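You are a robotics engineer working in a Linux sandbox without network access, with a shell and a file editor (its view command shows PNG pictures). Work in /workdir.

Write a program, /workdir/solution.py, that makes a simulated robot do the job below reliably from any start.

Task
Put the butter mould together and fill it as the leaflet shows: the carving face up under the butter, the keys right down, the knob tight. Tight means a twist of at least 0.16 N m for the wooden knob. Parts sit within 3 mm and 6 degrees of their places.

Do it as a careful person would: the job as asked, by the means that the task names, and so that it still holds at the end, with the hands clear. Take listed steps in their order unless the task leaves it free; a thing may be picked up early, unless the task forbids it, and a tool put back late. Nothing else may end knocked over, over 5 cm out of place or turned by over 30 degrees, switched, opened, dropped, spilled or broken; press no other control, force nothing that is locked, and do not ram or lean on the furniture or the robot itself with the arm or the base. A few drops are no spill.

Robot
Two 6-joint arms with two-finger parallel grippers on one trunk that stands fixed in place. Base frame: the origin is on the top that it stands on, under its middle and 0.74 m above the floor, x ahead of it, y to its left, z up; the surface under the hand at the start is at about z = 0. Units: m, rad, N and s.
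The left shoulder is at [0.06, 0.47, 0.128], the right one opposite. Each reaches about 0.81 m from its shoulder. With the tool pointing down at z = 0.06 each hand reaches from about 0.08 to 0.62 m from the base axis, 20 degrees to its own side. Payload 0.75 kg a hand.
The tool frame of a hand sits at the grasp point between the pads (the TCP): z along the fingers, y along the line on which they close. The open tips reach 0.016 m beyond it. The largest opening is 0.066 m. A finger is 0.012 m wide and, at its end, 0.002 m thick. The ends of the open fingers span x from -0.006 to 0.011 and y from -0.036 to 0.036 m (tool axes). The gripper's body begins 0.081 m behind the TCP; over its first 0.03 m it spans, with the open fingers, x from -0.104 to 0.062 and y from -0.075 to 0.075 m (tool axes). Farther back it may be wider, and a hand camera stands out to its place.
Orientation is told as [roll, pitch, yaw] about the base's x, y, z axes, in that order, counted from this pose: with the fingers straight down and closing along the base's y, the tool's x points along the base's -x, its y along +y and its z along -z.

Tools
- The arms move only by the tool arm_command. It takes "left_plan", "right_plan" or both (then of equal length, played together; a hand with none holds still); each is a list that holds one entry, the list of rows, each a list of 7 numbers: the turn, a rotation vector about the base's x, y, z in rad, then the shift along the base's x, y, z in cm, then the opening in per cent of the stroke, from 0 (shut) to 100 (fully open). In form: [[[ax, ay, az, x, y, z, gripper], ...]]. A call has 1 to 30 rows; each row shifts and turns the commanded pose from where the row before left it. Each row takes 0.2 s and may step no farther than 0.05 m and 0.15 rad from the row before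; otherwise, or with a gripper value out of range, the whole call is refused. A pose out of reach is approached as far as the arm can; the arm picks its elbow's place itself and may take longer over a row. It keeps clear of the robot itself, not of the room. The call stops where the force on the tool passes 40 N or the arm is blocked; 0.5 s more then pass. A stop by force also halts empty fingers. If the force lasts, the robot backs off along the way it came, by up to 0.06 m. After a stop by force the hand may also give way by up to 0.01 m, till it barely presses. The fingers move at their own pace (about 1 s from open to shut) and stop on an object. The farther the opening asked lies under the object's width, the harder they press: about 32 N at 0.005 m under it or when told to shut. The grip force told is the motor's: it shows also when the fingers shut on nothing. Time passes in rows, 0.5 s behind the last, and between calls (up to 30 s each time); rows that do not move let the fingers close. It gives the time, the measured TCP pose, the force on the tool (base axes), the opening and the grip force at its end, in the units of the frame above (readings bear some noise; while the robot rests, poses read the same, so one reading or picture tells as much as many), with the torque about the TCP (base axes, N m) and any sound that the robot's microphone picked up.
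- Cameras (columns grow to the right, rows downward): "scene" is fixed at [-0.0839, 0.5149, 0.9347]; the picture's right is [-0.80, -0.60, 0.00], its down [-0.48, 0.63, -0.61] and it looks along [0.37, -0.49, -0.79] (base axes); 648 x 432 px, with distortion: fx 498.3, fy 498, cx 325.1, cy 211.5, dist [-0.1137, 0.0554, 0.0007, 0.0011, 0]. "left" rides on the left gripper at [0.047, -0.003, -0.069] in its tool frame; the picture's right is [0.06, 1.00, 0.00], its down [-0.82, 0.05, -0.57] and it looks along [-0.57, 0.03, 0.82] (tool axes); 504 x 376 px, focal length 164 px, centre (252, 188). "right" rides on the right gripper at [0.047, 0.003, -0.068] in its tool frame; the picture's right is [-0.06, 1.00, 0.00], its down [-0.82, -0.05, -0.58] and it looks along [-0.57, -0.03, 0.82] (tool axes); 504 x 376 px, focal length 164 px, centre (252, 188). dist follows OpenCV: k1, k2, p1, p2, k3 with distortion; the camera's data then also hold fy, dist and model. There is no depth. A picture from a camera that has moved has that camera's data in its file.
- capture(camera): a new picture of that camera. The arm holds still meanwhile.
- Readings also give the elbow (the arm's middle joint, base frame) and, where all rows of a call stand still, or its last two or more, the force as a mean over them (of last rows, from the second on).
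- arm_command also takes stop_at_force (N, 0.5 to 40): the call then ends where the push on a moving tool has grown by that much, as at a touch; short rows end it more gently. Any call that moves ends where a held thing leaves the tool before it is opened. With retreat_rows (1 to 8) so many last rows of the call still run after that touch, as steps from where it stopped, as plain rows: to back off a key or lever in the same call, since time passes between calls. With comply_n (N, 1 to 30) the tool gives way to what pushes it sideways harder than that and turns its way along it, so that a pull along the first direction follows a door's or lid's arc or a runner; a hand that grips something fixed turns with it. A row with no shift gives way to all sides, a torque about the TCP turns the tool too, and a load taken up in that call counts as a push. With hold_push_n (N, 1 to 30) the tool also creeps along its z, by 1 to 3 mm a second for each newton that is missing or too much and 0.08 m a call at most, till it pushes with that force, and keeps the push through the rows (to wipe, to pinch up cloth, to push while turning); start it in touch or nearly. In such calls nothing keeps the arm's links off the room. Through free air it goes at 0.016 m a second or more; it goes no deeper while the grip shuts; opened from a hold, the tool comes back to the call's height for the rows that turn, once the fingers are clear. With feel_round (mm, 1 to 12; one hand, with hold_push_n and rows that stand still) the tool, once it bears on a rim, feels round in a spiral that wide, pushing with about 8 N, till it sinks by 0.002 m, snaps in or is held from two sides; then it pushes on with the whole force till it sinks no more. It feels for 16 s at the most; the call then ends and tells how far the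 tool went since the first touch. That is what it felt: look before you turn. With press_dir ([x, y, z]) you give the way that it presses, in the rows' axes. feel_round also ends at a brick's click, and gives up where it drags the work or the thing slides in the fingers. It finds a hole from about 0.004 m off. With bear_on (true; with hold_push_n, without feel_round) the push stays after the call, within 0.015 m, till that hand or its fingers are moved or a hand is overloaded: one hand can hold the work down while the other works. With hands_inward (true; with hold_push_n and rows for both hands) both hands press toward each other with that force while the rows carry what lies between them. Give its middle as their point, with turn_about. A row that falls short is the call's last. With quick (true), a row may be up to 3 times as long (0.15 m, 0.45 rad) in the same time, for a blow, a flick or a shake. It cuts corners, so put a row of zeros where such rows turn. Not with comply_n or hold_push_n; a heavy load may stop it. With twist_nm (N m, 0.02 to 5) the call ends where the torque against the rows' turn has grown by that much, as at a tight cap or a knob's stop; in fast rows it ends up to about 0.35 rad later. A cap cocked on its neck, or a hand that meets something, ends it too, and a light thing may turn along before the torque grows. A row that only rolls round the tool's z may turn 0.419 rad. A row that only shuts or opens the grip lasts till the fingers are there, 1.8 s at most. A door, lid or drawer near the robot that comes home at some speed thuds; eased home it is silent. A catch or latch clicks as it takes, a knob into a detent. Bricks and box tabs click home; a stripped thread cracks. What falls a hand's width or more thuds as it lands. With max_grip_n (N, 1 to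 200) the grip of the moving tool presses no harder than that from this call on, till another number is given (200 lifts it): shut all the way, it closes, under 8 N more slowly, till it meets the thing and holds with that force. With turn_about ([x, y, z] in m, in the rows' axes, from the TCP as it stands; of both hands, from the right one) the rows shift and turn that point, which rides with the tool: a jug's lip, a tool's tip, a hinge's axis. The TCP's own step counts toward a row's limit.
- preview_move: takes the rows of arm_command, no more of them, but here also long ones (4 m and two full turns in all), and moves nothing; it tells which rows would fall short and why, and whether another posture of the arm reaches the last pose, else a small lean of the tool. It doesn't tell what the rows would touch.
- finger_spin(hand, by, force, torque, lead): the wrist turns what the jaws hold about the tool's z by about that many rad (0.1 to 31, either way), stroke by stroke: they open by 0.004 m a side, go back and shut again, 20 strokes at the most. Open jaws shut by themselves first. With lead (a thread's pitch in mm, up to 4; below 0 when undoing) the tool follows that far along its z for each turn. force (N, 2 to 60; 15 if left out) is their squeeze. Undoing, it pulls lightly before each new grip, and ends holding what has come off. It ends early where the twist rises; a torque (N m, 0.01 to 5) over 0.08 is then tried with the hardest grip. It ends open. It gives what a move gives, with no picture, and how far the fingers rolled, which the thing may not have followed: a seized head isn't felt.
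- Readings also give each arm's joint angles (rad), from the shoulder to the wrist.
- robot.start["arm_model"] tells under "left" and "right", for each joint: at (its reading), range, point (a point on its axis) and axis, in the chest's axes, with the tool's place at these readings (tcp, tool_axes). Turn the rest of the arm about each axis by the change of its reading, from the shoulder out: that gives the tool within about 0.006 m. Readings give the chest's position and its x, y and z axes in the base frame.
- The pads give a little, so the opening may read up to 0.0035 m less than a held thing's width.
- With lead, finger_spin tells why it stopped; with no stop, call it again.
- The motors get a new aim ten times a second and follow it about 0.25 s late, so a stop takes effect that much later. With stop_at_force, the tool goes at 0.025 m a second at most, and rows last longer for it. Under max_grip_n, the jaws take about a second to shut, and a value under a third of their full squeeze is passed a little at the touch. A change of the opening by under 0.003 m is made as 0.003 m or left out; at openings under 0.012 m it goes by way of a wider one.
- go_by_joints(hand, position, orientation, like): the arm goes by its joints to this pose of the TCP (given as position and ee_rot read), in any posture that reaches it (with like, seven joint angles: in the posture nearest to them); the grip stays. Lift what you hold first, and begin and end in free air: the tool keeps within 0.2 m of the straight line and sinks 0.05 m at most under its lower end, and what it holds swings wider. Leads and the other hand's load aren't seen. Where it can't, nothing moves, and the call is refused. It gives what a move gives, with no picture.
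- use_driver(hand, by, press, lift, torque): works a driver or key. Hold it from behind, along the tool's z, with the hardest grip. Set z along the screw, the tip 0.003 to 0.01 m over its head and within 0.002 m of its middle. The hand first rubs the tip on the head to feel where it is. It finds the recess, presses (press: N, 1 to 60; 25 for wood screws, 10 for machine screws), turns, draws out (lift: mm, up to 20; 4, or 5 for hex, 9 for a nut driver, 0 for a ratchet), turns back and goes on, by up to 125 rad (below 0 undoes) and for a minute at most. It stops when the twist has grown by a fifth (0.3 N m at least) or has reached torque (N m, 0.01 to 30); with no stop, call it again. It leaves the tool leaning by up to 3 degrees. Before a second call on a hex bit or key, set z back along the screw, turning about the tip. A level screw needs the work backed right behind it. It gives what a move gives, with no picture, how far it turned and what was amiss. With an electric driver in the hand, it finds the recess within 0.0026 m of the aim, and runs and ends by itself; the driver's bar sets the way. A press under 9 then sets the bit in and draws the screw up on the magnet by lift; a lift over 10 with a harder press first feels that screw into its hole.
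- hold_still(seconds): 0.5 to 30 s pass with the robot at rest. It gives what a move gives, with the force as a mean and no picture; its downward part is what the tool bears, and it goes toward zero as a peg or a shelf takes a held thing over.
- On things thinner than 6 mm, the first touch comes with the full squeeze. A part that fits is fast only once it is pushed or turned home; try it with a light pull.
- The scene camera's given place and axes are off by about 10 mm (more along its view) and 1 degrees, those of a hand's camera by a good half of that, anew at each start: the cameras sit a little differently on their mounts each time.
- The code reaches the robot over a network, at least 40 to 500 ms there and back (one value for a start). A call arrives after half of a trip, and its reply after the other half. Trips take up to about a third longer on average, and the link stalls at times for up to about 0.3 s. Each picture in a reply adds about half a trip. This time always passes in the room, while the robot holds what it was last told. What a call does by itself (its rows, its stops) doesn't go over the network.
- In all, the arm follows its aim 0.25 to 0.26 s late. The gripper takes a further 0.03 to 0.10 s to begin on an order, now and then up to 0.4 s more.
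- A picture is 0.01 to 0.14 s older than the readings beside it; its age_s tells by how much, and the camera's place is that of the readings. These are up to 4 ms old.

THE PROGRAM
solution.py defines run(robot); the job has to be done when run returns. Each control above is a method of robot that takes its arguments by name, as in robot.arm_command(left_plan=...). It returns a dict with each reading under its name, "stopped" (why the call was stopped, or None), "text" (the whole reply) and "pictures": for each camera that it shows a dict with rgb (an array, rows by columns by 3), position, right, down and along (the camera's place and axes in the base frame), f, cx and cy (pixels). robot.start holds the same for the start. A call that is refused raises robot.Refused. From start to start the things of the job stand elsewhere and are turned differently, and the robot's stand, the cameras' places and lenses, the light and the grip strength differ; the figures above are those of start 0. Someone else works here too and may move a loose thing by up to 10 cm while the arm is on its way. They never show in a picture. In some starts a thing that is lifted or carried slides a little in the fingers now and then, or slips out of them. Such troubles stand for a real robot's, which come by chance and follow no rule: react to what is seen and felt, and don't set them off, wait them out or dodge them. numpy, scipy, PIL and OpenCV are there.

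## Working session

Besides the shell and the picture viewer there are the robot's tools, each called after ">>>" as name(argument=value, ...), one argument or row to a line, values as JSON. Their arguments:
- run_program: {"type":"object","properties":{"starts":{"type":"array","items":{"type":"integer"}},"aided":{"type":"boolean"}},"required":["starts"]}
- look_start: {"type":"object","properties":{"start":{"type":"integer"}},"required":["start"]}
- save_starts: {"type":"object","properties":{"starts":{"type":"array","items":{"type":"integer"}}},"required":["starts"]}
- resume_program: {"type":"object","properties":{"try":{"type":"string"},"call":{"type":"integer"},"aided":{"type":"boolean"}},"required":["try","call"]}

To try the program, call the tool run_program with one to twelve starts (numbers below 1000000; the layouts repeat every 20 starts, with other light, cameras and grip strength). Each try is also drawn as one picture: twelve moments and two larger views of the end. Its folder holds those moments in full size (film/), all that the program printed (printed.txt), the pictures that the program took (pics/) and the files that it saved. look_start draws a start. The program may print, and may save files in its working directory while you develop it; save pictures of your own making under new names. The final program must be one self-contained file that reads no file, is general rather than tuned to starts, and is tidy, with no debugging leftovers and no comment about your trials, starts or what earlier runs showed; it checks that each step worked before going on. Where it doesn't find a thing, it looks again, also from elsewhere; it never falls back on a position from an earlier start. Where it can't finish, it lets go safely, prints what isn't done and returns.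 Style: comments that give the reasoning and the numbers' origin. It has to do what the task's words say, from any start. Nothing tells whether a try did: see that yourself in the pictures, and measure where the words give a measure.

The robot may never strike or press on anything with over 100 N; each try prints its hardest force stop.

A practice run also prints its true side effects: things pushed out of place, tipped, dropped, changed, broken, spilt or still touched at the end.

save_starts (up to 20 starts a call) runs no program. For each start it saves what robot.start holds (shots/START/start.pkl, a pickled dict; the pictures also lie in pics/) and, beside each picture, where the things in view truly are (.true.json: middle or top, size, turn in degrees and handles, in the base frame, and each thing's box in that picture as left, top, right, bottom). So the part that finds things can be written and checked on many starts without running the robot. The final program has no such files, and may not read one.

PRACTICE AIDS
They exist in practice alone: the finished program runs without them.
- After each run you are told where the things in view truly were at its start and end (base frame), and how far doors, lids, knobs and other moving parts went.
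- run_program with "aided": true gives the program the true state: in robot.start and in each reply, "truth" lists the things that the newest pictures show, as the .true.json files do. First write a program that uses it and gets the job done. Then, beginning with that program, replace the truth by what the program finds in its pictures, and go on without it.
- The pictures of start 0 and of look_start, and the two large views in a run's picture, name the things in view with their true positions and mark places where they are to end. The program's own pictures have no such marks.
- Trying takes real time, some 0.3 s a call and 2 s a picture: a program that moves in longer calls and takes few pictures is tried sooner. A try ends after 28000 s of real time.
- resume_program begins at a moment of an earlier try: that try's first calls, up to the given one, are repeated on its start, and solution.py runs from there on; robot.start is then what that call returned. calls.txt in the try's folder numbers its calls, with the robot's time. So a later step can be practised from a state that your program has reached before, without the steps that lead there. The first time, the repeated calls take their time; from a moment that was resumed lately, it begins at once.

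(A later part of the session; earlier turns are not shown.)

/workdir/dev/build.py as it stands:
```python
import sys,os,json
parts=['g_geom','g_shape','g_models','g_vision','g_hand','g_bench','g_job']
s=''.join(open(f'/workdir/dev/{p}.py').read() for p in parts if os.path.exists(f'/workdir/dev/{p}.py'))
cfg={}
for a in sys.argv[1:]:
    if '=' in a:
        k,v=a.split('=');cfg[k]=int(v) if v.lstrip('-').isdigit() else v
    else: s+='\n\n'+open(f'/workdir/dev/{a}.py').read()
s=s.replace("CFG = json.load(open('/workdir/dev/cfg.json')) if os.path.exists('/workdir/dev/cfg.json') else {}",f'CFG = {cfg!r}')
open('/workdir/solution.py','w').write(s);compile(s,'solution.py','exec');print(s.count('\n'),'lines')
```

View /workdir/pics/a.png

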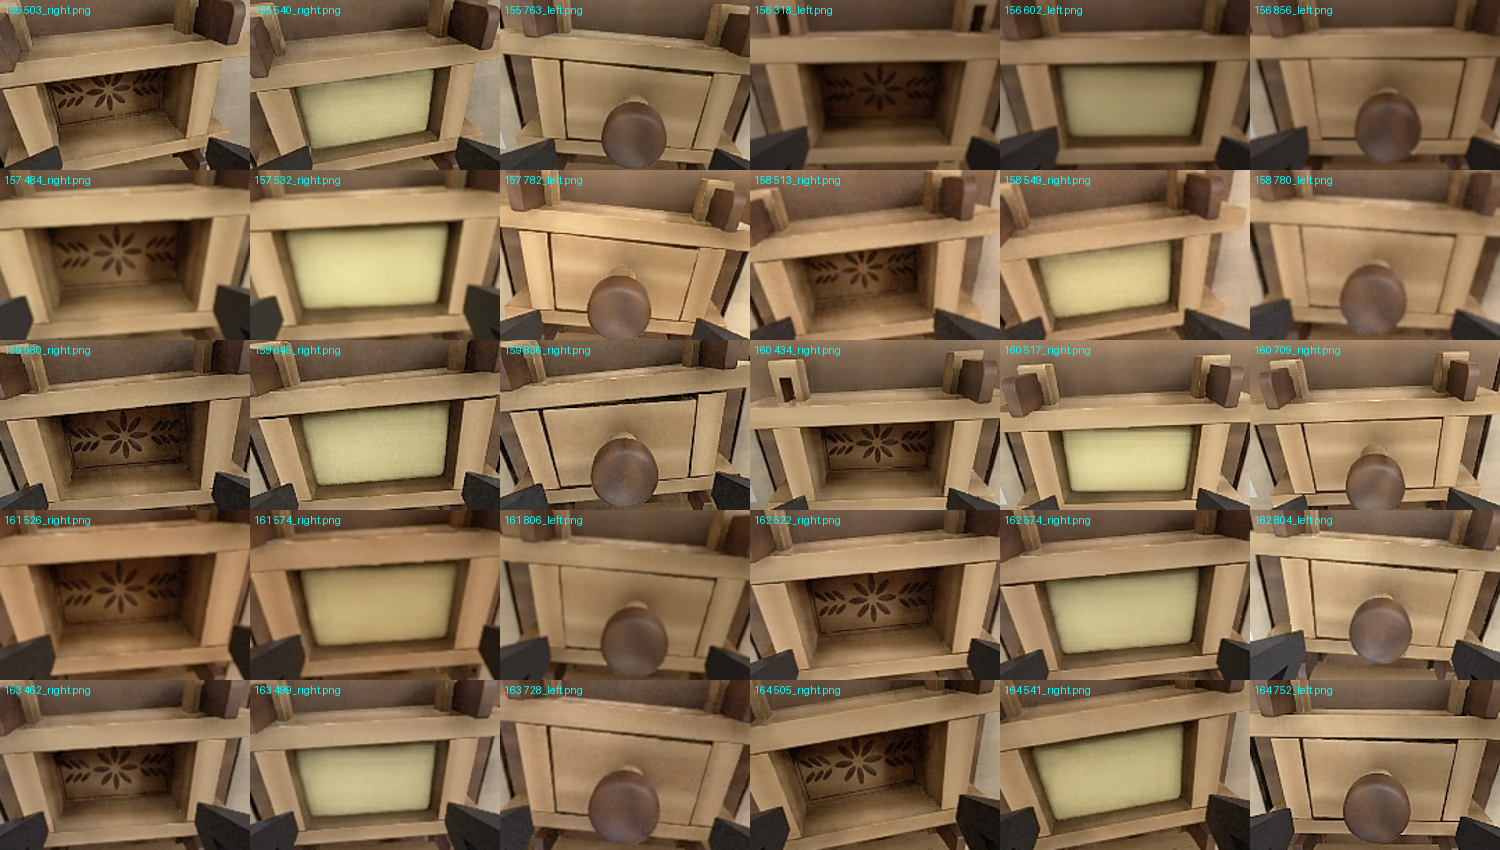

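```bash
cd /workdir; mkdir -p old/dev_056 && cp dev/g_*.py old/dev_056/; cat dev/g_geom.py dev/g_shape.py; python3 dev/build.py x_dev troubles=9
```

```text
"""Puts the butter mould together and fills it, in the leaflet's order.

End boards, carved block, side boards, keys, butter, presser, knob. The parts have under 1 mm of play,
and the arms' readings are off by several mm. So edge models of all things are fitted to the hands'
pictures, which tells where the things are, how the arms err, and how a part lies in the fingers.
Each step checks its outcome. After a trouble the hand backs off, looks for what is amiss, and goes on
with the first step that is still due.
"""
import contextlib
import copy
import itertools

import cv2
import numpy as np
from scipy.linalg import block_diag
from scipy.spatial import ConvexHull
from scipy.spatial.transform import Rotation

MM = 1e-3
DEG = np.pi / 180
X, Y, Z = np.eye(3)
DOWN = np.diag([-1.0, 1.0, -1.0])  # the tool's axes when its roll, pitch and yaw read zero


# ---------------------------------------------------------------- poses (4 x 4 matrices)

def rot(vector):
    return cv2.Rodrigues(np.asarray(vector, float))[0]


def rotvec(R):
    return Rotation.from_matrix(R).as_rotvec()


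def pose(p=(0, 0, 0), R=None, yaw=0.0):
    T = np.eye(4)
    T[:3, :3] = rot(Z * yaw) if R is None else R
    T[:3, 3] = p
    return T


def inv(T):
    return pose(-T[:3, :3].T @ T[:3, 3], T[:3, :3].T)


def apply(T, points):
    return np.asarray(points) @ T[:3, :3].T + T[:3, 3]


def nudged(T, step):
    """T shifted by step[:3] and turned about its own origin by step[3:], in the outer axes."""
    return pose(T[:3, 3] + step[:3], rot(step[3:]) @ T[:3, :3])


def shifted(T, d):
    return pose(T[:3, 3] + d, T[:3, :3])


def gap(A, B):
    """The step for which nudged(B, step) is A."""
    return np.r_[A[:3, 3] - B[:3, 3], rotvec(A[:3, :3] @ B[:3, :3].T)]


def yaw_of(T):
    return np.arctan2(T[1, 0], T[0, 0])


def wrap(angle, period=2 * np.pi):
    return (angle + period / 2) % period - period / 2


def first(items):
    return items[0]


def unit(v):
    return v / np.linalg.norm(v, axis=-1, keepdims=True)


def norm(v):
    return float(np.linalg.norm(v))


def spread(shift, turn, axes=np.eye(3), pivot=np.zeros(3)):
    """A pose's covariance from standard deviations in mm and degrees: one number, or one for each axis.

    The turns are about a point that lies at pivot from the pose's origin.
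    """
    modes = np.kron(np.eye(2), axes)
    modes[:3, 3:] = np.cross(pivot, axes.T).T
    return modes * np.r_[np.ones(3) * shift * MM, np.ones(3) * turn * DEG] ** 2 @ modes.T


class Chain:
    """One arm's kinematics, from the model that the robot gives."""
    USED = [0, 1, 3, 4, 5, 6]  # the third of the seven listed joints has no travel

    def __init__(self, start, side):
        model = start["arm_model"][side]
        chest = np.array([0, 0, start["chest position"][2]])
        self.at = np.array(model["at"])[self.USED]
        self.range = np.array(model["range"])[self.USED]
        self.point = np.array(model["point"])[self.USED] + chest
        self.axis = unit(np.array(model["axis"])[self.USED])
        axes = Rotation.from_matrix(np.array(model["tool_axes"]).T).as_matrix()
        self.tool = pose(model["tcp"] + chest, axes)

    def forward(self, q):
        """The tool's pose and its Jacobian (rows: shift, then turn)."""
        T, axes, points = np.eye(4), [], []
        for a, c, angle in zip(self.axis, self.point, q - self.at):
            axes.append(T[:3, :3] @ a)
            points.append(apply(T, c))
            R = rot(a * angle)
            T = T @ pose(c - R @ c, R)
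        T = T @ self.tool
        return T, np.c_[np.cross(axes, T[:3, 3] - points), axes].T

    def inverse(self, T, q):
        """The joint angles near q that put the tool at T, or None."""
        for _ in range(25):
            now, J = self.forward(q)
            miss = gap(T, now)
            if norm(miss[:3]) < 1e-5 and norm(miss[3:]) < 1e-4:
                return q
            step = np.linalg.solve(J.T @ J + 1e-5 * np.eye(6), J.T @ miss)
            q = q + step * min(1.0, 0.35 / np.abs(step).max())
        return None


# ---------------------------------------------------------------- shapes

def box(x, y, z):
    """The corners of a box, in mm; a single number stands for that much to either side."""
    spans = [(-s, s) if np.isscalar(s) else s for s in (x, y, z)]
    return np.array([[a, b, c] for a in spans[0] for b in spans[1] for c in spans[2]], float)


def slab(outline, half):
    """An outline of (x, z) points, drawn out along y."""
    return np.array([[x, y, z] for x, z in outline for y in (-half, half)], float)


def turned(profile, sides=24):
    """A turned piece from (radius, z) points."""
    angles = np.arange(sides) * 2 * np.pi / sides
    return np.array([[r * np.cos(a), r * np.sin(a), z] for r, z in profile for a in angles])


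def rounded(x, y, radius, levels):
    """A plate with round corners; levels are (inset, z) pairs."""
    angles = np.linspace(0, np.pi / 2, 5)
    return np.array([[sx * (x - radius + (radius - inset) * np.cos(a)),
                      sy * (y - radius + (radius - inset) * np.sin(a)), z]
                     for inset, z in levels for sx in (-1, 1) for sy in (-1, 1) for a in angles])


def rectangle(x, y, z):
    c = box(x, y, (z, z))[[0, 2, 6, 4]]
    return [(c[i], c[(i + 1) % 4]) for i in range(4)]


def oval(x, y, z, long, wide, angle):
    """The sides of a level ellipse with these half axes; the long one is turned from x by angle (degrees)."""
    t = np.arange(17) * np.pi / 8
    c = apply(pose((x, y, z), yaw=angle * DEG), np.c_[long * np.cos(t), wide * np.sin(t), 0 * t])
    return list(zip(c, c[1:]))


class Solid:
    """A convex piece: the points x with normal . x + offset <= 0 for all its faces."""

    def __init__(self, corners):
        self.hull = ConvexHull(corners)
        planes = np.unique(self.hull.equations.round(7), axis=0)
        self.normal, self.offset = planes[:, :3], planes[:, 3]
        self.centre = corners.mean(0)
        self.radius = np.linalg.norm(corners - self.centre, axis=1).max()

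    def depth(self, points):
        """How far inside the points lie (below zero: at least that far outside)."""
        return -(points @ self.normal.T + self.offset).max(1)

    def edges(self):
        h = self.hull
        for i, neighbours in enumerate(h.neighbors):
            for k, j in enumerate(neighbours):
                if j > i and h.equations[i, :3] @ h.equations[j, :3] < 0.99999:
                    a, b = h.points[np.delete(h.simplices[i], k)]
                    yield a, b, h.equations[i, :3], h.equations[j, :3]

    def hides(self, eye, points):
        """Which lines of sight pass through the piece, shrunk a little so that it spares its own edges."""
        ray = points - eye
        along = np.clip(ray @ (self.centre - eye) / (ray * ray).sum(1), 0, 1)
        near = np.linalg.norm(eye + along[:, None] * ray - self.centre, axis=1) < self.radius
        if near.any():
            slope = ray[near] @ self.normal.T + 1e-12
            cut = -(self.normal @ eye + self.offset + 0.1 * MM) / slope
            enter = np.where(slope < 0, cut, 0).max(1)
            leave = np.where(slope > 0, cut, 1).min(1)
            near[near] = np.maximum(enter, 0) < np.minimum(leave, 1)
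        return near


class Shape:
    """A rigid thing made of convex pieces (mm), with a point on each mm of its edges.

    marks are edges that lie in a level face, at height 0 in the underside: a slot's rim, a carving, a paper.
    """

    def __init__(self, *pieces, marks=()):
        self.solids = [Solid(p * MM) for p in pieces]
        self.corners = np.vstack(pieces) * MM
        self.centre = (self.corners.min(0) + self.corners.max(0)) / 2
        self.radius = np.linalg.norm(self.corners - self.centre, axis=1).max()
        runs = [self._run(a * MM, b * MM, *[Z if a[2] else -Z] * 2, 1.0) for a, b in marks]
        for solid in self.solids:
            others = [s for s in self.solids if s is not solid]
            for a, b, n1, n2 in solid.edges():
                # Where faces meet at under 40 degrees, the edge shows only as an outline.
                run = self._run(a, b, n1, n2, float(n1 @ n2 < np.cos(40 * DEG)))
                # An edge is gone where another piece lies against one of its faces.
                free = np.ones(len(run), bool)
                for face, other_face in ((n1, n2), (n2, n1)):
                    probe = run[:, :3] + 0.05 * MM * (face - unit(other_face - face * (n1 @ n2)))
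                    for other in others:
                        free &= other.depth(probe) < 0
                runs.append(run[free])
        table = np.vstack(runs)
        self.points, self.steps, self.n1, self.n2 = (table[:, i:i + 3] for i in (0, 3, 6, 9))
        self.crease = table[:, 12] > 0
        self.probes = np.vstack([self.points[::3], [s.centre for s in self.solids]])  # for collision tests

    @staticmethod
    def _run(a, b, n1, n2, crease):
        count = max(1, round(norm(b - a) / MM))
        points = a + np.outer((np.arange(count) + 0.5) / count, b - a)
        return np.c_[points, np.tile(np.r_[(b - a) / count, n1, n2, crease], (count, 1))]

    def depth(self, points):
        return np.max([s.depth(points) for s in self.solids], axis=0)

    def hides(self, eye, points):
        hidden = np.zeros(len(points), bool)
        for solid in self.solids:
            hidden |= solid.hides(eye, points)
        return hidden


class Placed:
    """Something with a pose T in the base frame. If it rides on a carrier, it moves with that."""
    carrier = None

    @property
    def T(self):
        return self.carrier.T @ self.local if self.carrier else self.local

    @T.setter
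    def T(self, T):
        self.local = inv(self.carrier.T) @ T if self.carrier else T

    def ride(self, carrier):
        self.carrier, self.T = carrier, self.T


class Body(Placed):
    def __init__(self, shape, T, name=""):
        self.shape, self.T, self.name = shape, T, name
        self.seat = None  # its place in the plinth's frame, once it has been put there
        self.source = None  # where it stood before it was first taken
        self.planned = None  # the tool's pose in its frame at which it was last taken
        self.score = 0.0  # its support in the newest picture
        self.grounded = False  # whether a hand keeps it pressed onto the plinth
        self.fresh = False  # whether a hand has lifted it since it was last seen
        self.failures = 0  # how many steps have failed while a hand held it

    @property
    def corners(self):
        return apply(self.T, self.shape.corners)

    def hides(self, eye, points):
        back = inv(self.T)
        return self.shape.hides(apply(back, eye), apply(back, points))

    def depth(self, points):
        return self.shape.depth(apply(inv(self.T), points))


def clearance(a, b):
    """About how far apart two bodies are; below zero, how deep they run into each other."""
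    apart = norm(apply(a.T, a.shape.centre) - apply(b.T, b.shape.centre)) - a.shape.radius - b.shape.radius
    if apart > 0.03:
        return apart
    return -max(p.depth(apply(q.T, q.shape.probes)).max() for p, q in ((a, b), (b, a)))
2195 lines
```

>>> run_program(
  starts=[159,161,165,166,167,168,169,170,171,172],
  aided=true,
)

```text
start 159: the program ran to its end; ended at 1408 s after 731 calls; force stops 0; side effects: none; picture: runs/057_start159/film.png
truly, at the start (base frame, m): mould plinth middle [0.335, -0.085, 0.011], turned -90.0 degrees; end board middle [0.302, 0.15, 0.045], turned -90.0 degrees; side board middle [0.262, 0.28, 0.041], turned -90.0 degrees; end board middle [0.297, 0.376, 0.045], turned -175.0 degrees; side board middle [0.347, 0.28, 0.041], turned -90.0 degrees; walnut key middle [0.25, -0.255, 0.046], turned -90.0 degrees; walnut key middle [0.25, -0.315, 0.046], turned -90.0 degrees; walnut key middle [0.25, -0.375, 0.046], turned -90.0 degrees; walnut key middle [0.25, -0.435, 0.046], turned -90.0 degrees; carved block middle [0.505, 0.196, 0.016], turned 136.0 degrees; butter block middle [0.365, -0.295, 0.029], turned -90.0 degrees; presser plate middle [0.508, -0.456, 0.032], turned -131.0 degrees; wooden knob middle [0.472, -0.36, 0.027], turned -90.0 degrees; butter board middle [0.362, -0.38, 0.016], turned -90.0 degrees; butter mould leaflet middle [0.635, -0.085, 0.133], turned -90.0 degrees; mould board middle [0.362, 0.21, 0.011], turned -90.0 degrees
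truly, at the end (base frame, m): mould plinth middle [0.325, -0.071, 0.011], turned -90.0 degrees; end board middle [0.325, -0.13, 0.049], turned -91.0 degrees; side board middle [0.36, -0.071, 0.053], turned -91.0 degrees; end board middle [0.326, -0.012, 0.049], turned 89.0 degrees; side board middle [0.291, -0.07, 0.053], turned -91.0 degrees; walnut key middle [0.376, -0.012, 0.066], turned -91.0 degrees; walnut key middle [0.276, -0.011, 0.066], turned 90.0 degrees; walnut key middle [0.375, -0.13, 0.066], turned -91.0 degrees; walnut key middle [0.274, -0.129, 0.066], turned 89.0 degrees; carved block middle [0.326, -0.07, 0.028], turned 90.0 degrees; butter block middle [0.326, -0.069, 0.053], turned -91.0 degrees; presser plate middle [0.325, -0.07, 0.094], turned -91.0 degrees; wooden knob middle [0.325, -0.07, 0.121], turned -137.0 degrees; butter board middle [0.362, -0.38, 0.016], turned -90.0 degrees; mould board middle [0.361, 0.214, 0.011], turned -90.0 degrees
The mould is together and filled, and the knob is tight.
0:survey@0 1:end@43 2:end@76 3:carved@108 4:side@136 5:side@296 6:key@351 7:key@392 8:key@434 9:key@475 10:butter@517 11:presser@564 12:knob@599 13:end@730 t 1408 cpu 107

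start 161: the program ran to its end; ended at 1289 s after 703 calls; force stops 0; side effects: none; picture: runs/057_start161/film.png
truly, at the start (base frame, m): mould plinth middle [0.335, 0.015, 0.011], turned -90.0 degrees; end board middle [0.302, 0.25, 0.045], turned -90.0 degrees; side board middle [0.262, 0.38, 0.041], turned -90.0 degrees; end board middle [0.302, 0.18, 0.045], turned -90.0 degrees; side board middle [0.347, 0.38, 0.041], turned -90.0 degrees; walnut key middle [0.25, -0.155, 0.046], turned -90.0 degrees; walnut key middle [0.25, -0.215, 0.046], turned -90.0 degrees; walnut key middle [0.25, -0.275, 0.046], turned -90.0 degrees; walnut key middle [0.25, -0.335, 0.046], turned -90.0 degrees; carved block middle [0.453, 0.277, 0.016], turned 24.0 degrees; butter block middle [0.365, -0.195, 0.029], turned -90.0 degrees; presser plate middle [0.334, -0.331, 0.032], turned -70.0 degrees; wooden knob middle [0.472, -0.26, 0.027], turned -90.0 degrees; mould board middle [0.362, 0.31, 0.011], turned -90.0 degrees; butter mould leaflet middle [0.636, 0.022, 0.133], turned -90.0 degrees; butter board middle [0.362, -0.28, 0.016], turned -90.0 degrees
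truly, at the end (base frame, m): mould plinth middle [0.335, 0.014, 0.011], turned -90.0 degrees; end board middle [0.335, -0.045, 0.049], turned -90.0 degrees; side board middle [0.37, 0.014, 0.053], turned -90.0 degrees; end board middle [0.336, 0.073, 0.049], turned -90.0 degrees; side board middle [0.3, 0.014, 0.053], turned -90.0 degrees; walnut key middle [0.386, 0.073, 0.066], turned -90.0 degrees; walnut key middle [0.285, 0.073, 0.066], turned 90.0 degrees; walnut key middle [0.385, -0.045, 0.066], turned -90.0 degrees; walnut key middle [0.284, -0.045, 0.066], turned 89.0 degrees; presser plate middle [0.335, 0.013, 0.094], turned -91.0 degrees; wooden knob middle [0.335, 0.013, 0.121], turned 77.0 degrees; mould board middle [0.362, 0.31, 0.011], turned -90.0 degrees; butter board middle [0.362, -0.28, 0.016], turned -90.0 degrees
Trouble: the left arm was stopped in row 7 (left hand): the held thing left the tool; the commanded pose is now the measured one.
The mould is together and filled, and the knob is tight.
0:survey@0 1:end@43 2:end@76 3:carved@108 ! 4:search@120 5:review@127 6:carved@129 7:side@158 8:side@213 9:key@289 10:key@331 11:key@373 12:key@414 13:butter@456 14:presser@491 15:knob@523 16:end@702 t 1289 cpu 114

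start 165: the program ran to its end; ended at 1467 s after 706 calls; force stops 0; side effects: none; picture: runs/057_start165/film.png
truly, at the start (base frame, m): mould plinth middle [0.335, 0.015, 0.011], turned -90.0 degrees; end board middle [0.301, 0.412, 0.045], turned 2.0 degrees; side board middle [0.262, 0.38, 0.041], turned -90.0 degrees; end board middle [0.302, 0.18, 0.045], turned -90.0 degrees; side board middle [0.347, 0.38, 0.041], turned -90.0 degrees; walnut key middle [0.251, -0.155, 0.046], turned -90.0 degrees; walnut key middle [0.25, -0.215, 0.046], turned -90.0 degrees; walnut key middle [0.25, -0.275, 0.046], turned -90.0 degrees; walnut key middle [0.25, -0.335, 0.046], turned -90.0 degrees; carved block middle [0.482, 0.341, 0.016], turned 61.0 degrees; butter block middle [0.472, -0.088, 0.027], turned 88.0 degrees; presser plate middle [0.385, -0.388, 0.032], turned -15.0 degrees; wooden knob middle [0.472, -0.26, 0.027], turned -90.0 degrees; butter board middle [0.362, -0.28, 0.016], turned -90.0 degrees; mould board middle [0.362, 0.31, 0.011], turned -90.0 degrees; butter mould leaflet middle [0.635, 0.015, 0.133], turned -90.0 degrees
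truly, at the end (base frame, m): mould plinth middle [0.334, 0.017, 0.011], turned -90.0 degrees; end board middle [0.335, 0.076, 0.049], turned -91.0 degrees; side board middle [0.369, 0.017, 0.053], turned -91.0 degrees; end board middle [0.333, -0.042, 0.049], turned -91.0 degrees; side board middle [0.299, 0.018, 0.053], turned -91.0 degrees; walnut key middle [0.385, 0.076, 0.066], turned -91.0 degrees; walnut key middle [0.284, 0.077, 0.066], turned 89.0 degrees; walnut key middle [0.384, -0.042, 0.066], turned -91.0 degrees; walnut key middle [0.283, -0.041, 0.066], turned 89.0 degrees; presser plate middle [0.334, 0.018, 0.094], turned -92.0 degrees; wooden knob middle [0.334, 0.018, 0.121], turned 103.0 degrees; mould board middle [0.362, 0.31, 0.011], turned -90.0 degrees; butter board middle [0.362, -0.28, 0.016], turned -90.0 degrees
Trouble: the knob is not where it was.
The mould is together and filled, and the knob is tight.
0:survey@0 1:end@43 2:end@76 3:carved@108 4:side@137 5:side@195 6:key@253 7:key@295 8:key@337 9:key@378 10:butter@436 11:presser@471 12:knob@506 ! 13:search@517 14:review@524 15:knob@526 16:end@705 t 1467 cpu 122

start 166: the program ran to its end; ended at 1401 s after 791 calls; force stops 0; side effects: none; picture: runs/057_start166/film.png
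truly, at the start (base frame, m): mould plinth middle [0.335, 0.015, 0.011], turned -90.0 degrees; end board middle [0.302, 0.25, 0.045], turned -90.0 degrees; side board middle [0.262, 0.38, 0.041], turned -90.0 degrees; end board middle [0.302, 0.18, 0.045], turned -90.0 degrees; side board middle [0.347, 0.38, 0.041], turned -90.0 degrees; walnut key middle [0.251, -0.155, 0.046], turned -90.0 degrees; walnut key middle [0.25, -0.215, 0.046], turned -90.0 degrees; walnut key middle [0.25, -0.275, 0.046], turned -90.0 degrees; walnut key middle [0.25, -0.335, 0.046], turned -90.0 degrees; carved block middle [0.506, 0.388, 0.016], turned -148.0 degrees; butter block middle [0.428, -0.164, 0.029], turned -71.0 degrees; presser plate middle [0.502, -0.345, 0.032], turned 24.0 degrees; wooden knob middle [0.472, -0.26, 0.027], turned -90.0 degrees; mould board middle [0.362, 0.31, 0.011], turned -90.0 degrees; butter board middle [0.362, -0.28, 0.016], turned -90.0 degrees; butter mould leaflet middle [0.635, 0.015, 0.133], turned -90.0 degrees
truly, at the end (base frame, m): mould plinth middle [0.327, 0.018, 0.011], turned -88.0 degrees; end board middle [0.329, -0.042, 0.049], turned -88.0 degrees; side board middle [0.362, 0.018, 0.053], turned -88.0 degrees; end board middle [0.325, 0.076, 0.049], turned -88.0 degrees; side board middle [0.293, 0.016, 0.053], turned -88.0 degrees; walnut key middle [0.376, 0.078, 0.066], turned -88.0 degrees; walnut key middle [0.275, 0.075, 0.066], turned 91.0 degrees; walnut key middle [0.38, -0.04, 0.066], turned -88.0 degrees; walnut key middle [0.279, -0.043, 0.066], turned 92.0 degrees; presser plate middle [0.328, 0.017, 0.094], turned 91.0 degrees; wooden knob middle [0.328, 0.017, 0.121], turned -68.0 degrees; butter board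 middle [0.362, -0.28, 0.016], turned -90.0 degrees; mould board middle [0.362, 0.31, 0.011], turned -90.0 degrees
Trouble: the side board does not go in.
The mould is together and filled, and the knob is tight.
0:survey@0 1:end@43 2:end@76 3:carved@108 4:side@137 ! 5:review@221 6:side@224 7:side@324 8:key@382 9:key@425 10:key@467 11:key@508 12:butter@550 13:presser@585 14:knob@619 15:end@790 t 1401 cpu 119

start 167: the program ran to its end; ended at 1493 s after 741 calls; force stops 0; side effects: none; picture: runs/057_start167/film.png
truly, at the start (base frame, m): mould plinth middle [0.335, -0.085, 0.011], turned -90.0 degrees; end board middle [0.302, 0.15, 0.045], turned -90.0 degrees; side board middle [0.262, 0.28, 0.041], turned -90.0 degrees; end board middle [0.302, 0.08, 0.045], turned -90.0 degrees; side board middle [0.347, 0.28, 0.041], turned -90.0 degrees; walnut key middle [0.251, -0.255, 0.046], turned -90.0 degrees; walnut key middle [0.25, -0.315, 0.046], turned -90.0 degrees; walnut key middle [0.25, -0.375, 0.046], turned -90.0 degrees; walnut key middle [0.25, -0.435, 0.046], turned -90.0 degrees; carved block middle [0.45, 0.304, 0.016], turned 81.0 degrees; butter block middle [0.344, -0.247, 0.029], turned -18.0 degrees; presser plate middle [0.374, -0.519, 0.032], turned -103.0 degrees; wooden knob middle [0.396, -0.359, 0.027], turned 143.0 degrees; mould board middle [0.362, 0.21, 0.011], turned -90.0 degrees; butter board middle [0.362, -0.38, 0.016], turned -90.0 degrees; butter mould leaflet middle [0.635, -0.085, 0.133], turned -90.0 degrees
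truly, at the end (base frame, m): mould plinth middle [0.335, -0.083, 0.011], turned -90.0 degrees; end board middle [0.335, -0.142, 0.049], turned -91.0 degrees; side board middle [0.37, -0.083, 0.053], turned -91.0 degrees; end board middle [0.336, -0.024, 0.049], turned -91.0 degrees; side board middle [0.301, -0.082, 0.053], turned -91.0 degrees; walnut key middle [0.387, -0.024, 0.066], turned -91.0 degrees; walnut key middle [0.286, -0.023, 0.066], turned 89.0 degrees; walnut key middle [0.386, -0.142, 0.066], turned -91.0 degrees; walnut key middle [0.284, -0.141, 0.066], turned 89.0 degrees; carved block middle [0.336, -0.083, 0.028], turned -90.0 degrees; butter block middle [0.338, -0.081, 0.053], turned -91.0 degrees; presser plate middle [0.336, -0.082, 0.094], turned -92.0 degrees; wooden knob middle [0.336, -0.082, 0.121], turned 83.0 degrees; butter board middle [0.362, -0.38, 0.016], turned -90.0 degrees; mould board middle [0.362, 0.21, 0.011], turned -90.0 degrees
The mould is together and filled, and the knob is tight.
0:survey@0 1:end@43 2:end@76 3:carved@108 4:side@138 5:side@202 6:key@257 7:key@299 8:key@341 9:key@382 10:butter@425 11:presser@461 12:knob@492 13:end@740 t 1493 cpu 107

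start 168: the program ran to its end; ended at 1414 s after 674 calls; force stops 0; side effects: none; picture: runs/057_start168/film.png
truly, at the start (base frame, m): mould plinth middle [0.335, 0.015, 0.011], turned -90.0 degrees; end board middle [0.302, 0.25, 0.045], turned -90.0 degrees; side board middle [0.262, 0.38, 0.041], turned -90.0 degrees; end board middle [0.293, 0.161, 0.045], turned -104.0 degrees; side board middle [0.347, 0.38, 0.041], turned -90.0 degrees; walnut key middle [0.251, -0.155, 0.046], turned -90.0 degrees; walnut key middle [0.25, -0.215, 0.046], turned -90.0 degrees; walnut key middle [0.25, -0.275, 0.046], turned -90.0 degrees; walnut key middle [0.25, -0.335, 0.046], turned -90.0 degrees; carved block middle [0.449, 0.244, 0.016], turned -61.0 degrees; butter block middle [0.371, -0.163, 0.029], turned 2.0 degrees; presser plate middle [0.361, -0.32, 0.032], turned 25.0 degrees; wooden knob middle [0.455, -0.267, 0.027], turned -52.0 degrees; mould board middle [0.362, 0.31, 0.011], turned -90.0 degrees; butter board middle [0.362, -0.28, 0.016], turned -90.0 degrees; butter mould leaflet middle [0.635, 0.015, 0.133], turned -90.0 degrees
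truly, at the end (base frame, m): mould plinth middle [0.333, 0.017, 0.011], turned -90.0 degrees; end board middle [0.333, -0.042, 0.049], turned -90.0 degrees; side board middle [0.368, 0.017, 0.053], turned -90.0 degrees; end board middle [0.333, 0.076, 0.049], turned -90.0 degrees; side board middle [0.299, 0.018, 0.053], turned -90.0 degrees; walnut key middle [0.384, 0.077, 0.066], turned -90.0 degrees; walnut key middle [0.283, 0.076, 0.066], turned 90.0 degrees; walnut key middle [0.384, -0.041, 0.066], turned -90.0 degrees; walnut key middle [0.283, -0.042, 0.066], turned 90.0 degrees; presser plate middle [0.333, 0.017, 0.094], turned 89.0 degrees; wooden knob middle [0.333, 0.017, 0.121], turned 140.0 degrees; mould board middle [0.362, 0.31, 0.011], turned -90.0 degrees; butter board middle [0.362, -0.28, 0.016], turned -90.0 degrees
The mould is together and filled, and the knob is tight.
0:survey@0 1:end@43 2:end@76 3:carved@108 4:side@136 5:side@219 6:key@274 7:key@316 8:key@358 9:key@399 10:butter@440 11:presser@486 12:knob@520 13:end@673 t 1414 cpu 113

start 169: the program ran to its end; ended at 1309 s after 691 calls; force stops 0; side effects: none; picture: runs/057_start169/film.png
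truly, at the start (base frame, m): mould plinth middle [0.335, -0.085, 0.011], turned -90.0 degrees; end board middle [0.302, 0.15, 0.045], turned -90.0 degrees; side board middle [0.262, 0.28, 0.041], turned -90.0 degrees; end board middle [0.22, 0.358, 0.045], turned 173.0 degrees; side board middle [0.347, 0.28, 0.041], turned -90.0 degrees; walnut key middle [0.251, -0.255, 0.046], turned -90.0 degrees; walnut key middle [0.25, -0.315, 0.046], turned -90.0 degrees; walnut key middle [0.25, -0.375, 0.046], turned -90.0 degrees; walnut key middle [0.25, -0.435, 0.046], turned -90.0 degrees; carved block middle [0.455, 0.205, 0.016], turned -96.0 degrees; butter block middle [0.464, -0.269, 0.029], turned 92.0 degrees; presser plate middle [0.328, -0.543, 0.032], turned -115.0 degrees; wooden knob middle [0.386, -0.362, 0.027], turned 60.0 degrees; mould board middle [0.362, 0.21, 0.011], turned -90.0 degrees; butter board middle [0.362, -0.38, 0.016], turned -90.0 degrees; butter mould leaflet middle [0.635, -0.085, 0.133], turned -90.0 degrees
truly, at the end (base frame, m): mould plinth middle [0.335, -0.084, 0.011], turned -90.0 degrees; end board middle [0.334, -0.142, 0.049], turned -90.0 degrees; side board middle [0.37, -0.083, 0.053], turned -91.0 degrees; end board middle [0.336, -0.024, 0.049], turned 90.0 degrees; side board middle [0.3, -0.083, 0.053], turned -91.0 degrees; walnut key middle [0.386, -0.025, 0.066], turned -91.0 degrees; walnut key middle [0.285, -0.024, 0.066], turned 89.0 degrees; walnut key middle [0.385, -0.142, 0.066], turned -91.0 degrees; walnut key middle [0.284, -0.142, 0.066], turned 89.0 degrees; carved block middle [0.336, -0.084, 0.028], turned 89.0 degrees; butter block middle [0.335, -0.084, 0.053], turned 89.0 degrees; presser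 plate middle [0.335, -0.083, 0.094], turned -92.0 degrees; wooden knob middle [0.335, -0.083, 0.121], turned -3.0 degrees; butter board middle [0.362, -0.38, 0.016], turned -90.0 degrees; mould board middle [0.362, 0.21, 0.011], turned -90.0 degrees
The mould is together and filled, and the knob is tight.
0:survey@0 1:end@43 2:end@76 3:carved@108 4:side@137 5:side@195 6:key@253 7:key@303 8:key@352 9:key@401 10:butter@452 11:presser@499 12:knob@533 13:end@690 t 1309 cpu 108

start 170: the program ran to its end; ended at 1435 s after 724 calls; force stops 0; side effects: none; picture: runs/057_start170/film.png
truly, at the start (base frame, m): mould plinth middle [0.335, 0.015, 0.011], turned -90.0 degrees; end board middle [0.302, 0.25, 0.045], turned -90.0 degrees; side board middle [0.262, 0.38, 0.041], turned -90.0 degrees; end board middle [0.158, 0.163, 0.035], turned -95.0 degrees; side board middle [0.347, 0.38, 0.041], turned -90.0 degrees; walnut key middle [0.251, -0.155, 0.046], turned -90.0 degrees; walnut key middle [0.25, -0.215, 0.046], turned -90.0 degrees; walnut key middle [0.25, -0.275, 0.046], turned -90.0 degrees; walnut key middle [0.25, -0.335, 0.046], turned -90.0 degrees; carved block middle [0.464, 0.271, 0.016], turned 88.0 degrees; butter block middle [0.383, -0.176, 0.029], turned -4.0 degrees; presser plate middle [0.386, -0.377, 0.032], turned 14.0 degrees; wooden knob middle [0.472, -0.26, 0.027], turned -90.0 degrees; mould board middle [0.362, 0.31, 0.011], turned -90.0 degrees; butter board middle [0.362, -0.28, 0.016], turned -90.0 degrees; butter mould leaflet middle [0.635, 0.015, 0.133], turned -90.0 degrees
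truly, at the end (base frame, m): mould plinth middle [0.336, 0.014, 0.011], turned -90.0 degrees; end board middle [0.336, -0.045, 0.049], turned -90.0 degrees; side board middle [0.371, 0.013, 0.053], turned -91.0 degrees; end board middle [0.336, 0.073, 0.049], turned -91.0 degrees; side board middle [0.301, 0.014, 0.053], turned -90.0 degrees; walnut key middle [0.387, 0.073, 0.066], turned -91.0 degrees; walnut key middle [0.286, 0.073, 0.066], turned 90.0 degrees; walnut key middle [0.386, -0.045, 0.066], turned -91.0 degrees; walnut key middle [0.285, -0.045, 0.066], turned 89.0 degrees; presser plate middle [0.335, 0.013, 0.094], turned 89.0 degrees; wooden knob middle [0.335, 0.013, 0.121], turned -91.0 degrees; mould board middle [0.362, 0.31, 0.011], turned -90.0 degrees; butter board middle [0.362, -0.28, 0.016], turned -90.0 degrees
Trouble: the knob is not where it was.
The mould is together and filled, and the knob is tight.
0:survey@0 1:end@43 2:end@76 3:carved@108 4:side@136 5:side@203 6:key@284 7:key@326 8:key@368 9:key@410 10:butter@452 11:presser@500 12:knob@534 ! 13:search@545 14:review@552 15:knob@554 16:end@723 t 1435 cpu 117

start 171: the program ran to its end; ended at 1508 s after 719 calls; force stops 0; side effects: none; picture: runs/057_start171/film.png
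truly, at the start (base frame, m): mould plinth middle [0.335, 0.065, 0.011], turned -90.0 degrees; end board middle [0.302, 0.3, 0.045], turned -90.0 degrees; side board middle [0.262, 0.43, 0.041], turned -90.0 degrees; end board middle [0.283, 0.239, 0.045], turned -95.0 degrees; side board middle [0.347, 0.43, 0.041], turned -90.0 degrees; walnut key middle [0.251, -0.105, 0.046], turned -90.0 degrees; walnut key middle [0.25, -0.165, 0.046], turned -90.0 degrees; walnut key middle [0.25, -0.225, 0.046], turned -90.0 degrees; walnut key middle [0.25, -0.285, 0.046], turned -90.0 degrees; carved block middle [0.468, 0.296, 0.016], turned 112.0 degrees; butter block middle [0.466, -0.123, 0.029], turned 59.0 degrees; presser plate middle [0.453, -0.348, 0.032], turned 13.0 degrees; wooden knob middle [0.472, -0.21, 0.027], turned -90.0 degrees; butter board middle [0.362, -0.23, 0.016], turned -90.0 degrees; mould board middle [0.362, 0.36, 0.011], turned -90.0 degrees; butter mould leaflet middle [0.635, 0.065, 0.133], turned -90.0 degrees
truly, at the end (base frame, m): mould plinth middle [0.337, 0.063, 0.011], turned -90.0 degrees; end board middle [0.337, 0.003, 0.049], turned -90.0 degrees; side board middle [0.371, 0.062, 0.053], turned -91.0 degrees; end board middle [0.337, 0.122, 0.049], turned -91.0 degrees; side board middle [0.302, 0.063, 0.053], turned -90.0 degrees; walnut key middle [0.387, 0.003, 0.066], turned -91.0 degrees; walnut key middle [0.286, 0.004, 0.066], turned 89.0 degrees; walnut key middle [0.388, 0.121, 0.066], turned -91.0 degrees; walnut key middle [0.287, 0.122, 0.066], turned 90.0 degrees; presser plate middle [0.336, 0.062, 0.094], turned 88.0 degrees; wooden knob middle [0.336, 0.062, 0.121], turned 33.0 degrees; mould board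 middle [0.362, 0.36, 0.011], turned -90.0 degrees; butter board middle [0.362, -0.23, 0.016], turned -90.0 degrees
The mould is together and filled, and the knob is tight.
0:survey@0 1:end@43 2:end@76 3:carved@108 4:side@136 5:side@194 6:key@258 7:key@300 8:key@341 9:key@389 10:butter@431 11:presser@478 12:knob@512 13:end@718 t 1508 cpu 117

start 172: the program ran to its end; ended at 1359 s after 706 calls; force stops 0; side effects: none; picture: runs/057_start172/film.png
truly, at the start (base frame, m): mould plinth middle [0.335, 0.015, 0.011], turned -90.0 degrees; end board middle [0.302, 0.25, 0.045], turned -90.0 degrees; side board middle [0.262, 0.38, 0.041], turned -90.0 degrees; end board middle [0.302, 0.18, 0.045], turned -90.0 degrees; side board middle [0.347, 0.38, 0.041], turned -90.0 degrees; walnut key middle [0.251, -0.155, 0.046], turned -90.0 degrees; walnut key middle [0.25, -0.215, 0.046], turned -90.0 degrees; walnut key middle [0.25, -0.275, 0.046], turned -90.0 degrees; walnut key middle [0.25, -0.335, 0.046], turned -90.0 degrees; carved block middle [0.468, 0.261, 0.016], turned 127.0 degrees; butter block middle [0.404, -0.15, 0.029], turned 176.0 degrees; presser plate middle [0.346, -0.379, 0.032], turned -77.0 degrees; wooden knob middle [0.438, -0.272, 0.027], turned -167.0 degrees; butter board middle [0.362, -0.28, 0.016], turned -90.0 degrees; mould board middle [0.362, 0.31, 0.011], turned -90.0 degrees; butter mould leaflet middle [0.635, 0.015, 0.133], turned -90.0 degrees
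truly, at the end (base frame, m): mould plinth middle [0.335, 0.016, 0.011], turned -90.0 degrees; end board middle [0.335, -0.043, 0.049], turned -90.0 degrees; side board middle [0.369, 0.015, 0.053], turned -90.0 degrees; end board middle [0.335, 0.075, 0.049], turned -90.0 degrees; side board middle [0.3, 0.016, 0.053], turned -90.0 degrees; walnut key middle [0.385, 0.075, 0.066], turned -90.0 degrees; walnut key middle [0.285, 0.075, 0.066], turned 90.0 degrees; walnut key middle [0.385, -0.043, 0.066], turned -90.0 degrees; walnut key middle [0.284, -0.043, 0.066], turned 89.0 degrees; presser plate middle [0.335, 0.016, 0.094], turned -92.0 degrees; wooden knob middle [0.335, 0.016, 0.121], turned 18.0 degrees; butter board middle [0.362, -0.28, 0.016], turned -90.0 degrees; mould board middle [0.362, 0.31, 0.011], turned -90.0 degrees
Trouble: the left arm was stopped in row 8 (left hand): the held thing left the tool; the commanded pose is now the measured one.
The mould is together and filled, and the knob is tight.
0:survey@0 1:end@43 2:end@76 ! 3:search@88 4:review@95 5:end@97 6:carved@129 7:side@158 8:side@216 9:key@271 10:key@313 11:key@354 12:key@410 13:butter@452 14:presser@488 15:knob@523 16:end@705 t 1359 cpu 118
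```

```bash
cd /workdir; export OMP_NUM_THREADS=1 OPENBLAS_NUM_THREADS=1; cp old/final_056.py solution.py; for d in runs/057_*; do echo "${d: -3}: $(grep 'butter est' $d/log.txt | sed 's/.*est//' | tr -s ' ' | tr '\n' ';')"; done; grep -n "true.*butter" runs/057_start167/log.txt | tail -5 | cut -c1-260; python3 dev/lk.py 057_start159 4 looks en | grep -v "plan " | cut -c1-230 | tail -n +8
```

```text
159:  [-2.13 -3.61] is [-3. -2. 42.]; [-0.16 1.59] is [ 0. 2. 42.];
161:  [0.33 0.59] is [ 0. 0. 42.];
165:  [-0.93 0.13] is [-1. -1. 42.];
166:  [0.94 1.7 ] is [ 0. 1. 42.];
167:  [ 0.06 -0.24] is [ 0. 0. 42.];
168:  [ 0.69 -2.22] is [ 0. -2. 42.]; [ 0.56 -0.97] is [ 0. -1. 42.];
169:  [-3.09 -0.87] is [-3. -1. 42.]; [0.84 0.27] is [ 0. 0. 42.];
170:  [-3.52 -2.3 ] is [-4. -2. 42.]; [0.25 1.93] is [ 0. 2. 42.];
171:  [-1.46 -1.84] is [-3. -3. 42.]; [-0.68 1.39] is [-1. 0. 42.];
172:  [ 0.31 -0.62] is [ 0. -1. 42.];
955:[447 836s]    true butter [0.335, -0.081, 0.103] -90.0 7;
964:[449 840s]    true butter [0.334, -0.086, 0.092] -91.0 2;
974:[453 845s]    true butter [0.335, -0.084, 0.08] -91.0 0;
984:[457 851s]    true butter [0.335, -0.084, 0.053] -91.0 0;
1237:[557 1082s]    true side [0.371, -0.082, 0.053] -90.0 0; end [0.336, -0.023, 0.049] -90.0 2; butter [0.338, -0.081, 0.052] -91.0 0;
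147 look#53 0.76 | 0.73 tips [0.6 -17.3 45.4] [-39.6 -0.2 0.1] | mould 0.79 at [0 0.2 0] | now [85.8 -1.8 91.2] [-3.7 -3.7 -3.8] | en [0.3 0.1 0 0.5 -0.3 -0.3] | en [-0.1 0 0 -0.1 -0.1 0.2]
149 true side [417 -82 79] -94 1;
149 look#54 0.80 | 0.69 tips [0.6 -17.3 45.4] [-39.7 -0.3 0.1] | mould 0.80 at [0.5 0.3 0.1] | now [82.8 1.1 25.1] [0.2 0 -4] | en [0 -0.1 0 0.1 -0.2 -0.3] | en [0 0.2 0 -0.6 -0.8 0.6]
151 true side [417 -83 60] -94 1;
151 look#55 0.78 | 0.71 tips [0.6 -17.3 45.4] [-39.7 -0.3 0.1] | mould 0.75 at [1.1 0.6 0.1] | now [82.3 -0.1 5.5] [0 0.1 -3.7] | en [0.2 -0.3 0.2 -0.1 -0.3 -0.3] | en [-0.1 0 0 0 -0.2 0]
153 true side [418 -83 53] -94 0;
153 look#56 0.77 | 0.72 tips [0.4 -17.4 44.9] [-40.2 -0.4 0.5] | mould 0.76 at [1.4 -1.1 -0.3] | now [83.3 1.3 -0.9] [0 -0.2 -3.8] | en [0.2 0.9 0.1 -0.6 0.1 -0.2] | en [-0.1 0.1 0 -0.3 -0.2 0.5]
160 true side [407 -81 53] -93 0;
160 look#57 0.77 | 0.78 tips [0.3 -17.4 44.9] [-40.2 -0.4 0.5] | mould 0.77 at [1.8 -0.8 -0.2] | now [73.2 2.9 -0.8] [0 -0.1 -3.1] | en [-0.3 1.2 0.1 -0.5 -0.3 0.3] | en [-0.3 0.2 0 -0.2 -0.8 0.5]
169 true end [334 -140 50] -90 5;
169 look#58 0.60 | 0.76 tips [0.3 -17.4 44.9] [-40.2 -0.2 0]
169 wide plinth 0.00 to 0.54 at [0.3 3.3 0 0 0 -0.5] | mould 0.77 at [2.3 1 -0.8] | now [71 1.9 -1] [-0.2 -0.2 -2] | en [-0.5 -0.8 0.2 -4.7 -0.2 0.8] | en [-0.2 -0.1 0 0 -0.6 -0.2]
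176 true side [410 -79 53] -94 0;
176 look#59 0.59 | 0.78 tips [0.3 -17.4 44.9] [-40.2 -0.4 0.3]
176 wide plinth 0.00 to 0.56 at [-0.4 -4.4 0 0 0 0.7] | mould 0.74 at [1.7 -0.7 -0.4] | now [75.2 5.3 -1] [0 -0.1 -4.3] | en [0 0.9 0.1 -0.7 -0.2 1] | en [-0.3 -0.1 0 0.2 -0.7 -0.6]
184 look#60 0.77 | 0.76 tips [0.3 -17.4 44.9] [-40.2 -0.4 0.3] | mould 0.79 at [2.1 -0.4 -0.3] | now [73.3 5.7 -1.1] [0 0 -3.1] | en [-0.4 0.8 0 -1.5 -0.2 0.6] | en [-0.4 0.1 0 -0.1 -1 0.3]
193 true side [403 -82 53] -93 0;
193 look#61 0.79 | 0.77 tips [0.3 -17.4 44.9] [-40.2 -0.4 0.3] | mould 0.78 at [2 1.4 -0.4] | now [68.8 -0.4 -0.8] [0 -0.1 -3.4] | en [-0.3 -0.7 0.2 -1.8 -0.3 0.8] | en [0 -0.1 0 0.1 0.1 -0.2]
193 entered [-1.1 -2.2 0]
201 true side [399 -81 53] -93 1; end [333 -23 49] 90 1; carved [333 -82 28] 90 0;
201 look#62 0.77 | 0.79 tips [0.3 -17.6 44.9] [-40.2 -0.7 1.1] | mould 0.78 at [1.1 2 -0.2] | now [66.3 -0.2 -0.8] [-0.1 -0.9 -3.1] | en [0.1 -0.4 0.2 -1.3 -0.1 0.8] | en [0 0.1 0 -0.8 -0.2 0.5]
210 true mould [333 -81 11] -89 0; end [333 -139 49] -89 2;
210 look#63 0.74 | 0.77 tips [0.3 -17.5 44.9] [-40.2 -0.7 1.1] | mould 0.79 at [0.7 3.3 0.1] | now [67.1 0.3 -0.3] [-0.1 -0.7 -2.4] | en [0.1 -0.2 0.2 -1.7 -0.2 0.8] | en [0 0.2 0 -1.3 -0.3 0.8]
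219 true mould [331 -79 11] -89 0; side [398 -76 53] -90 1; end [330 -19 49] 92 2; carved [331 -78 28] 92 0;
219 look#64 0.72 | 0.76 tips [0.3 -17.8 44.9] [-40.2 -0.5 0.6] | mould 0.80 at [-0.4 5.4 0.6] | now [67.5 0.7 -0.5] [-0.1 -0.6 -1.7] | en [-0.1 -0.3 0.2 -2 -0.3 0.8] | en [0 0.1 0 -1.5 -0.3 0.5]
228 true end [330 -134 50] -88 4; side [397 -73 55] -90 2; end [328 -16 49] 91 3;
228 look#65 0.65 | 0.73 tips [0.3 -17.8 44.9] [-40.2 -0.5 0.6] | mould 0.78 at [-0.6 6.4 0.9] | now [68 0.6 1.1] [0.3 -0.7 -1.9] | en [0 -1.1 0.1 -2.3 -1.6 0.6] | en [0 0.1 0 -1.6 -0.3 0.4]
237 true mould [328 -76 11] -89 0; end [327 -133 51] -89 4; side [394 -72 56] -91 2; carved [328 -75 28] 91 0;
237 look#66 0.54 | 0.72 tips [0.3 -16.5 45] [-40.2 -0.7 1.1]
237 wide plinth 0.00 to 0.70 at [-5 0.5 0 0 0 -0.8] | mould 0.79 at [-5.5 7.3 0.3] | now [67.2 -1.4 1] [-0.2 -0.2 -2.7] | en [0 -1.4 0.2 -2.5 -1.9 0.3] | en [0 0 0 -1.6 -0.3 0.1]
246 true mould [326 -72 11] -90 0; end [324 -128 51] -89 6; side [392 -68 57] -92 3; end [325 -10 50] 90 6; side [346 284 41] -90 0; carved [326 -71 28] 91 0; mould [361 214 11] -90 0;
246 look#67 0.53 | 0.76 tips [0.3 -15.6 45] [-40.1 -1 1.9]
246 wide plinth 0.00 to 0.52 at [-2.5 6.9 0 0 0 -2] | mould 0.73 at [-5.4 13.2 -0.9] | now [67 0.8 3.4] [-1.9 -1.8 -2.3] | en [-0.7 -1 0.7 -4.3 -3.9 0.8] | en [-0.2 0.1 0 -0.1 -0.4 0.1]
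255 true end [326 -130 49] -89 1; side [387 -70 53] -92 1; end [325 -12 49] 91 1;
255 look#68 0.56 | 0.76 tips [0.2 -16.6 45] [-40.2 -0.4 0.3]
255 wide plinth 0.00 to 0.47 at [5.3 -1.6 0 0 0 2.3] | mould 0.46 at [-5.8 13.5 -0.7] | now [62.3 0.2 -0.7] [0.1 -0.7 -1.8] | en [-0.8 0.9 0.1 -2 -1.4 -1] | en [0 0.1 0 -0.8 -0.1 0.4]
255 entered [-1 -1.1 -1.8]
256 grip 0 -> 11.8 10.9
258 look#69 0.57 | 0.67 tips [0.2 -16.6 44.3] [-40.4 -0.4 0.3]
258 wide plinth 0.00 to 0.62 at [-0.4 -2.5 0 0 0 2.8] | mould 0.76 at [-7.2 12.3 0.9] | now [61 -0.5 0.2] [0.1 -0.4 -3.1] | en [-0.7 0.4 0.3 -1 -0.1 -0.3] | en [0 0.1 0 -0.6 -0.1 0.3]
261 true side [383 -69 54] -90 2;
261 look#70 0.71 | 0.70 tips [0.3 -17.3 44.3] [-40.4 -0.8 1.5] | mould 0.78 at [-7.1 12.6 0.2] | now [59 1.4 1] [-0.2 -0.7 -0.8] | en [-0.3 0 0.4 -2.1 -0.5 0.1] | en [0 0.2 0 -1.7 -0.3 0.9]
262 relax l [-1 -1.1 0.6]
263 grip 20 -> 19.8 0.1
265 grip 0 -> 11.8 12.3
267 look#71 0.72 | 0.79 tips [0.3 -18.7 45.8] [-40.3 0 -0.4] | mould 0.76 at [-7.4 13.2 -0.2] | now [56 0.9 -0.3] [-0.2 -0.6 -0.3] | en [0.6 0 0.3 -0.5 -0.3 1.1] | en [0 0.1 0 -0.6 -0.1 0.2]
274 true side [366 -70 53] -90 0;
274 look#72 0.77 | 0.81 tips [0.3 -18.4 45.8] [-40.3 -0.3 0.3] | mould 0.81 at [-7.2 13.1 -0.3] | now [40.8 1 0.2] [0.1 -0.2 -0.4] | en [-0.1 -0.1 0.2 -1 -0.1 0.8] | en [-0.1 0.2 0 -0.7 -0.4 0.8]
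276 look#73 0.77 | 0.82 tips [0.3 -18.3 45.4] [-41.2 -0.4 0.6] | mould 0.80 at [-7.4 13.3 -0.3] | now [40.2 -0.4 -0.2] [0.1 -0.1 -0.4] | en [-0.1 -0.2 0.1 -0.1 -0.1 1] | en [0 0.1 0 -0.2 -0.1 0.3]
280 true side [361 -69 54] -90 1;
280 look#74 0.70 | 0.79 tips [0.3 -18.3 45.4] [-41.2 -0.4 0.6] | mould 0.81 at [-7.3 12.5 -0.4] | now [36.4 0.2 0.2] [0.3 0.1 -0.1] | en [0.1 -0.7 0.2 -1.8 -0.3 0.2] | en [0 0 0 0 0 0]
281 relax l [-1.4 -0.9 0.4]
282 grip 20 -> 19.7 0
284 grip 0 -> 11.7 13.3
286 true side [360 -72 53] -90 0;
286 look#75 0.74 | 0.78 tips [-0.1 -19.1 42.9] [-40.3 0 0.1] | mould 0.82 at [-7.4 13.2 -0.4] | now [35.7 -0.2 0.2] [-0.5 -0.7 -0.3] | en [-0.1 -0.3 0.1 -0.1 -0.2 0.1] | en [0 0 0 0 0 -0.1]
290 look#76 0.78 | 0.79 tips [0.1 -18.5 42.9] [-40.3 -0.1 0.3] | mould 0.81 at [-7.6 13.2 -0.4] | now [34.4 -0.5 0.4] [-0.1 -0.3 -0.2] | en [-0.1 -0.4 0.2 0 -0.3 0.1] | en [0 0 0 -0.3 -0.1 0.1]
291 relax l [-0.5 -0.4 0.3]
292 grip 22 -> 21.7 0.1
294 look#77 0.79 | mould 0.81 at [-7.8 13.2 -0.3] | en [-0.1 -0.5 0 -0.3 -0.4 0.1] | en [-0.2 -0.1 -0.1 -0.1 -0.3 0]
296 look#78 0.77 | mould 0.82 at [-9 13 -0.2] | en [-0.3 -0.2 0 0 0 -0.1] | en [-0.5 0.1 -0.1 0 0.2 -0.1]
296 confirmed side board 0.80 at n 481
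```

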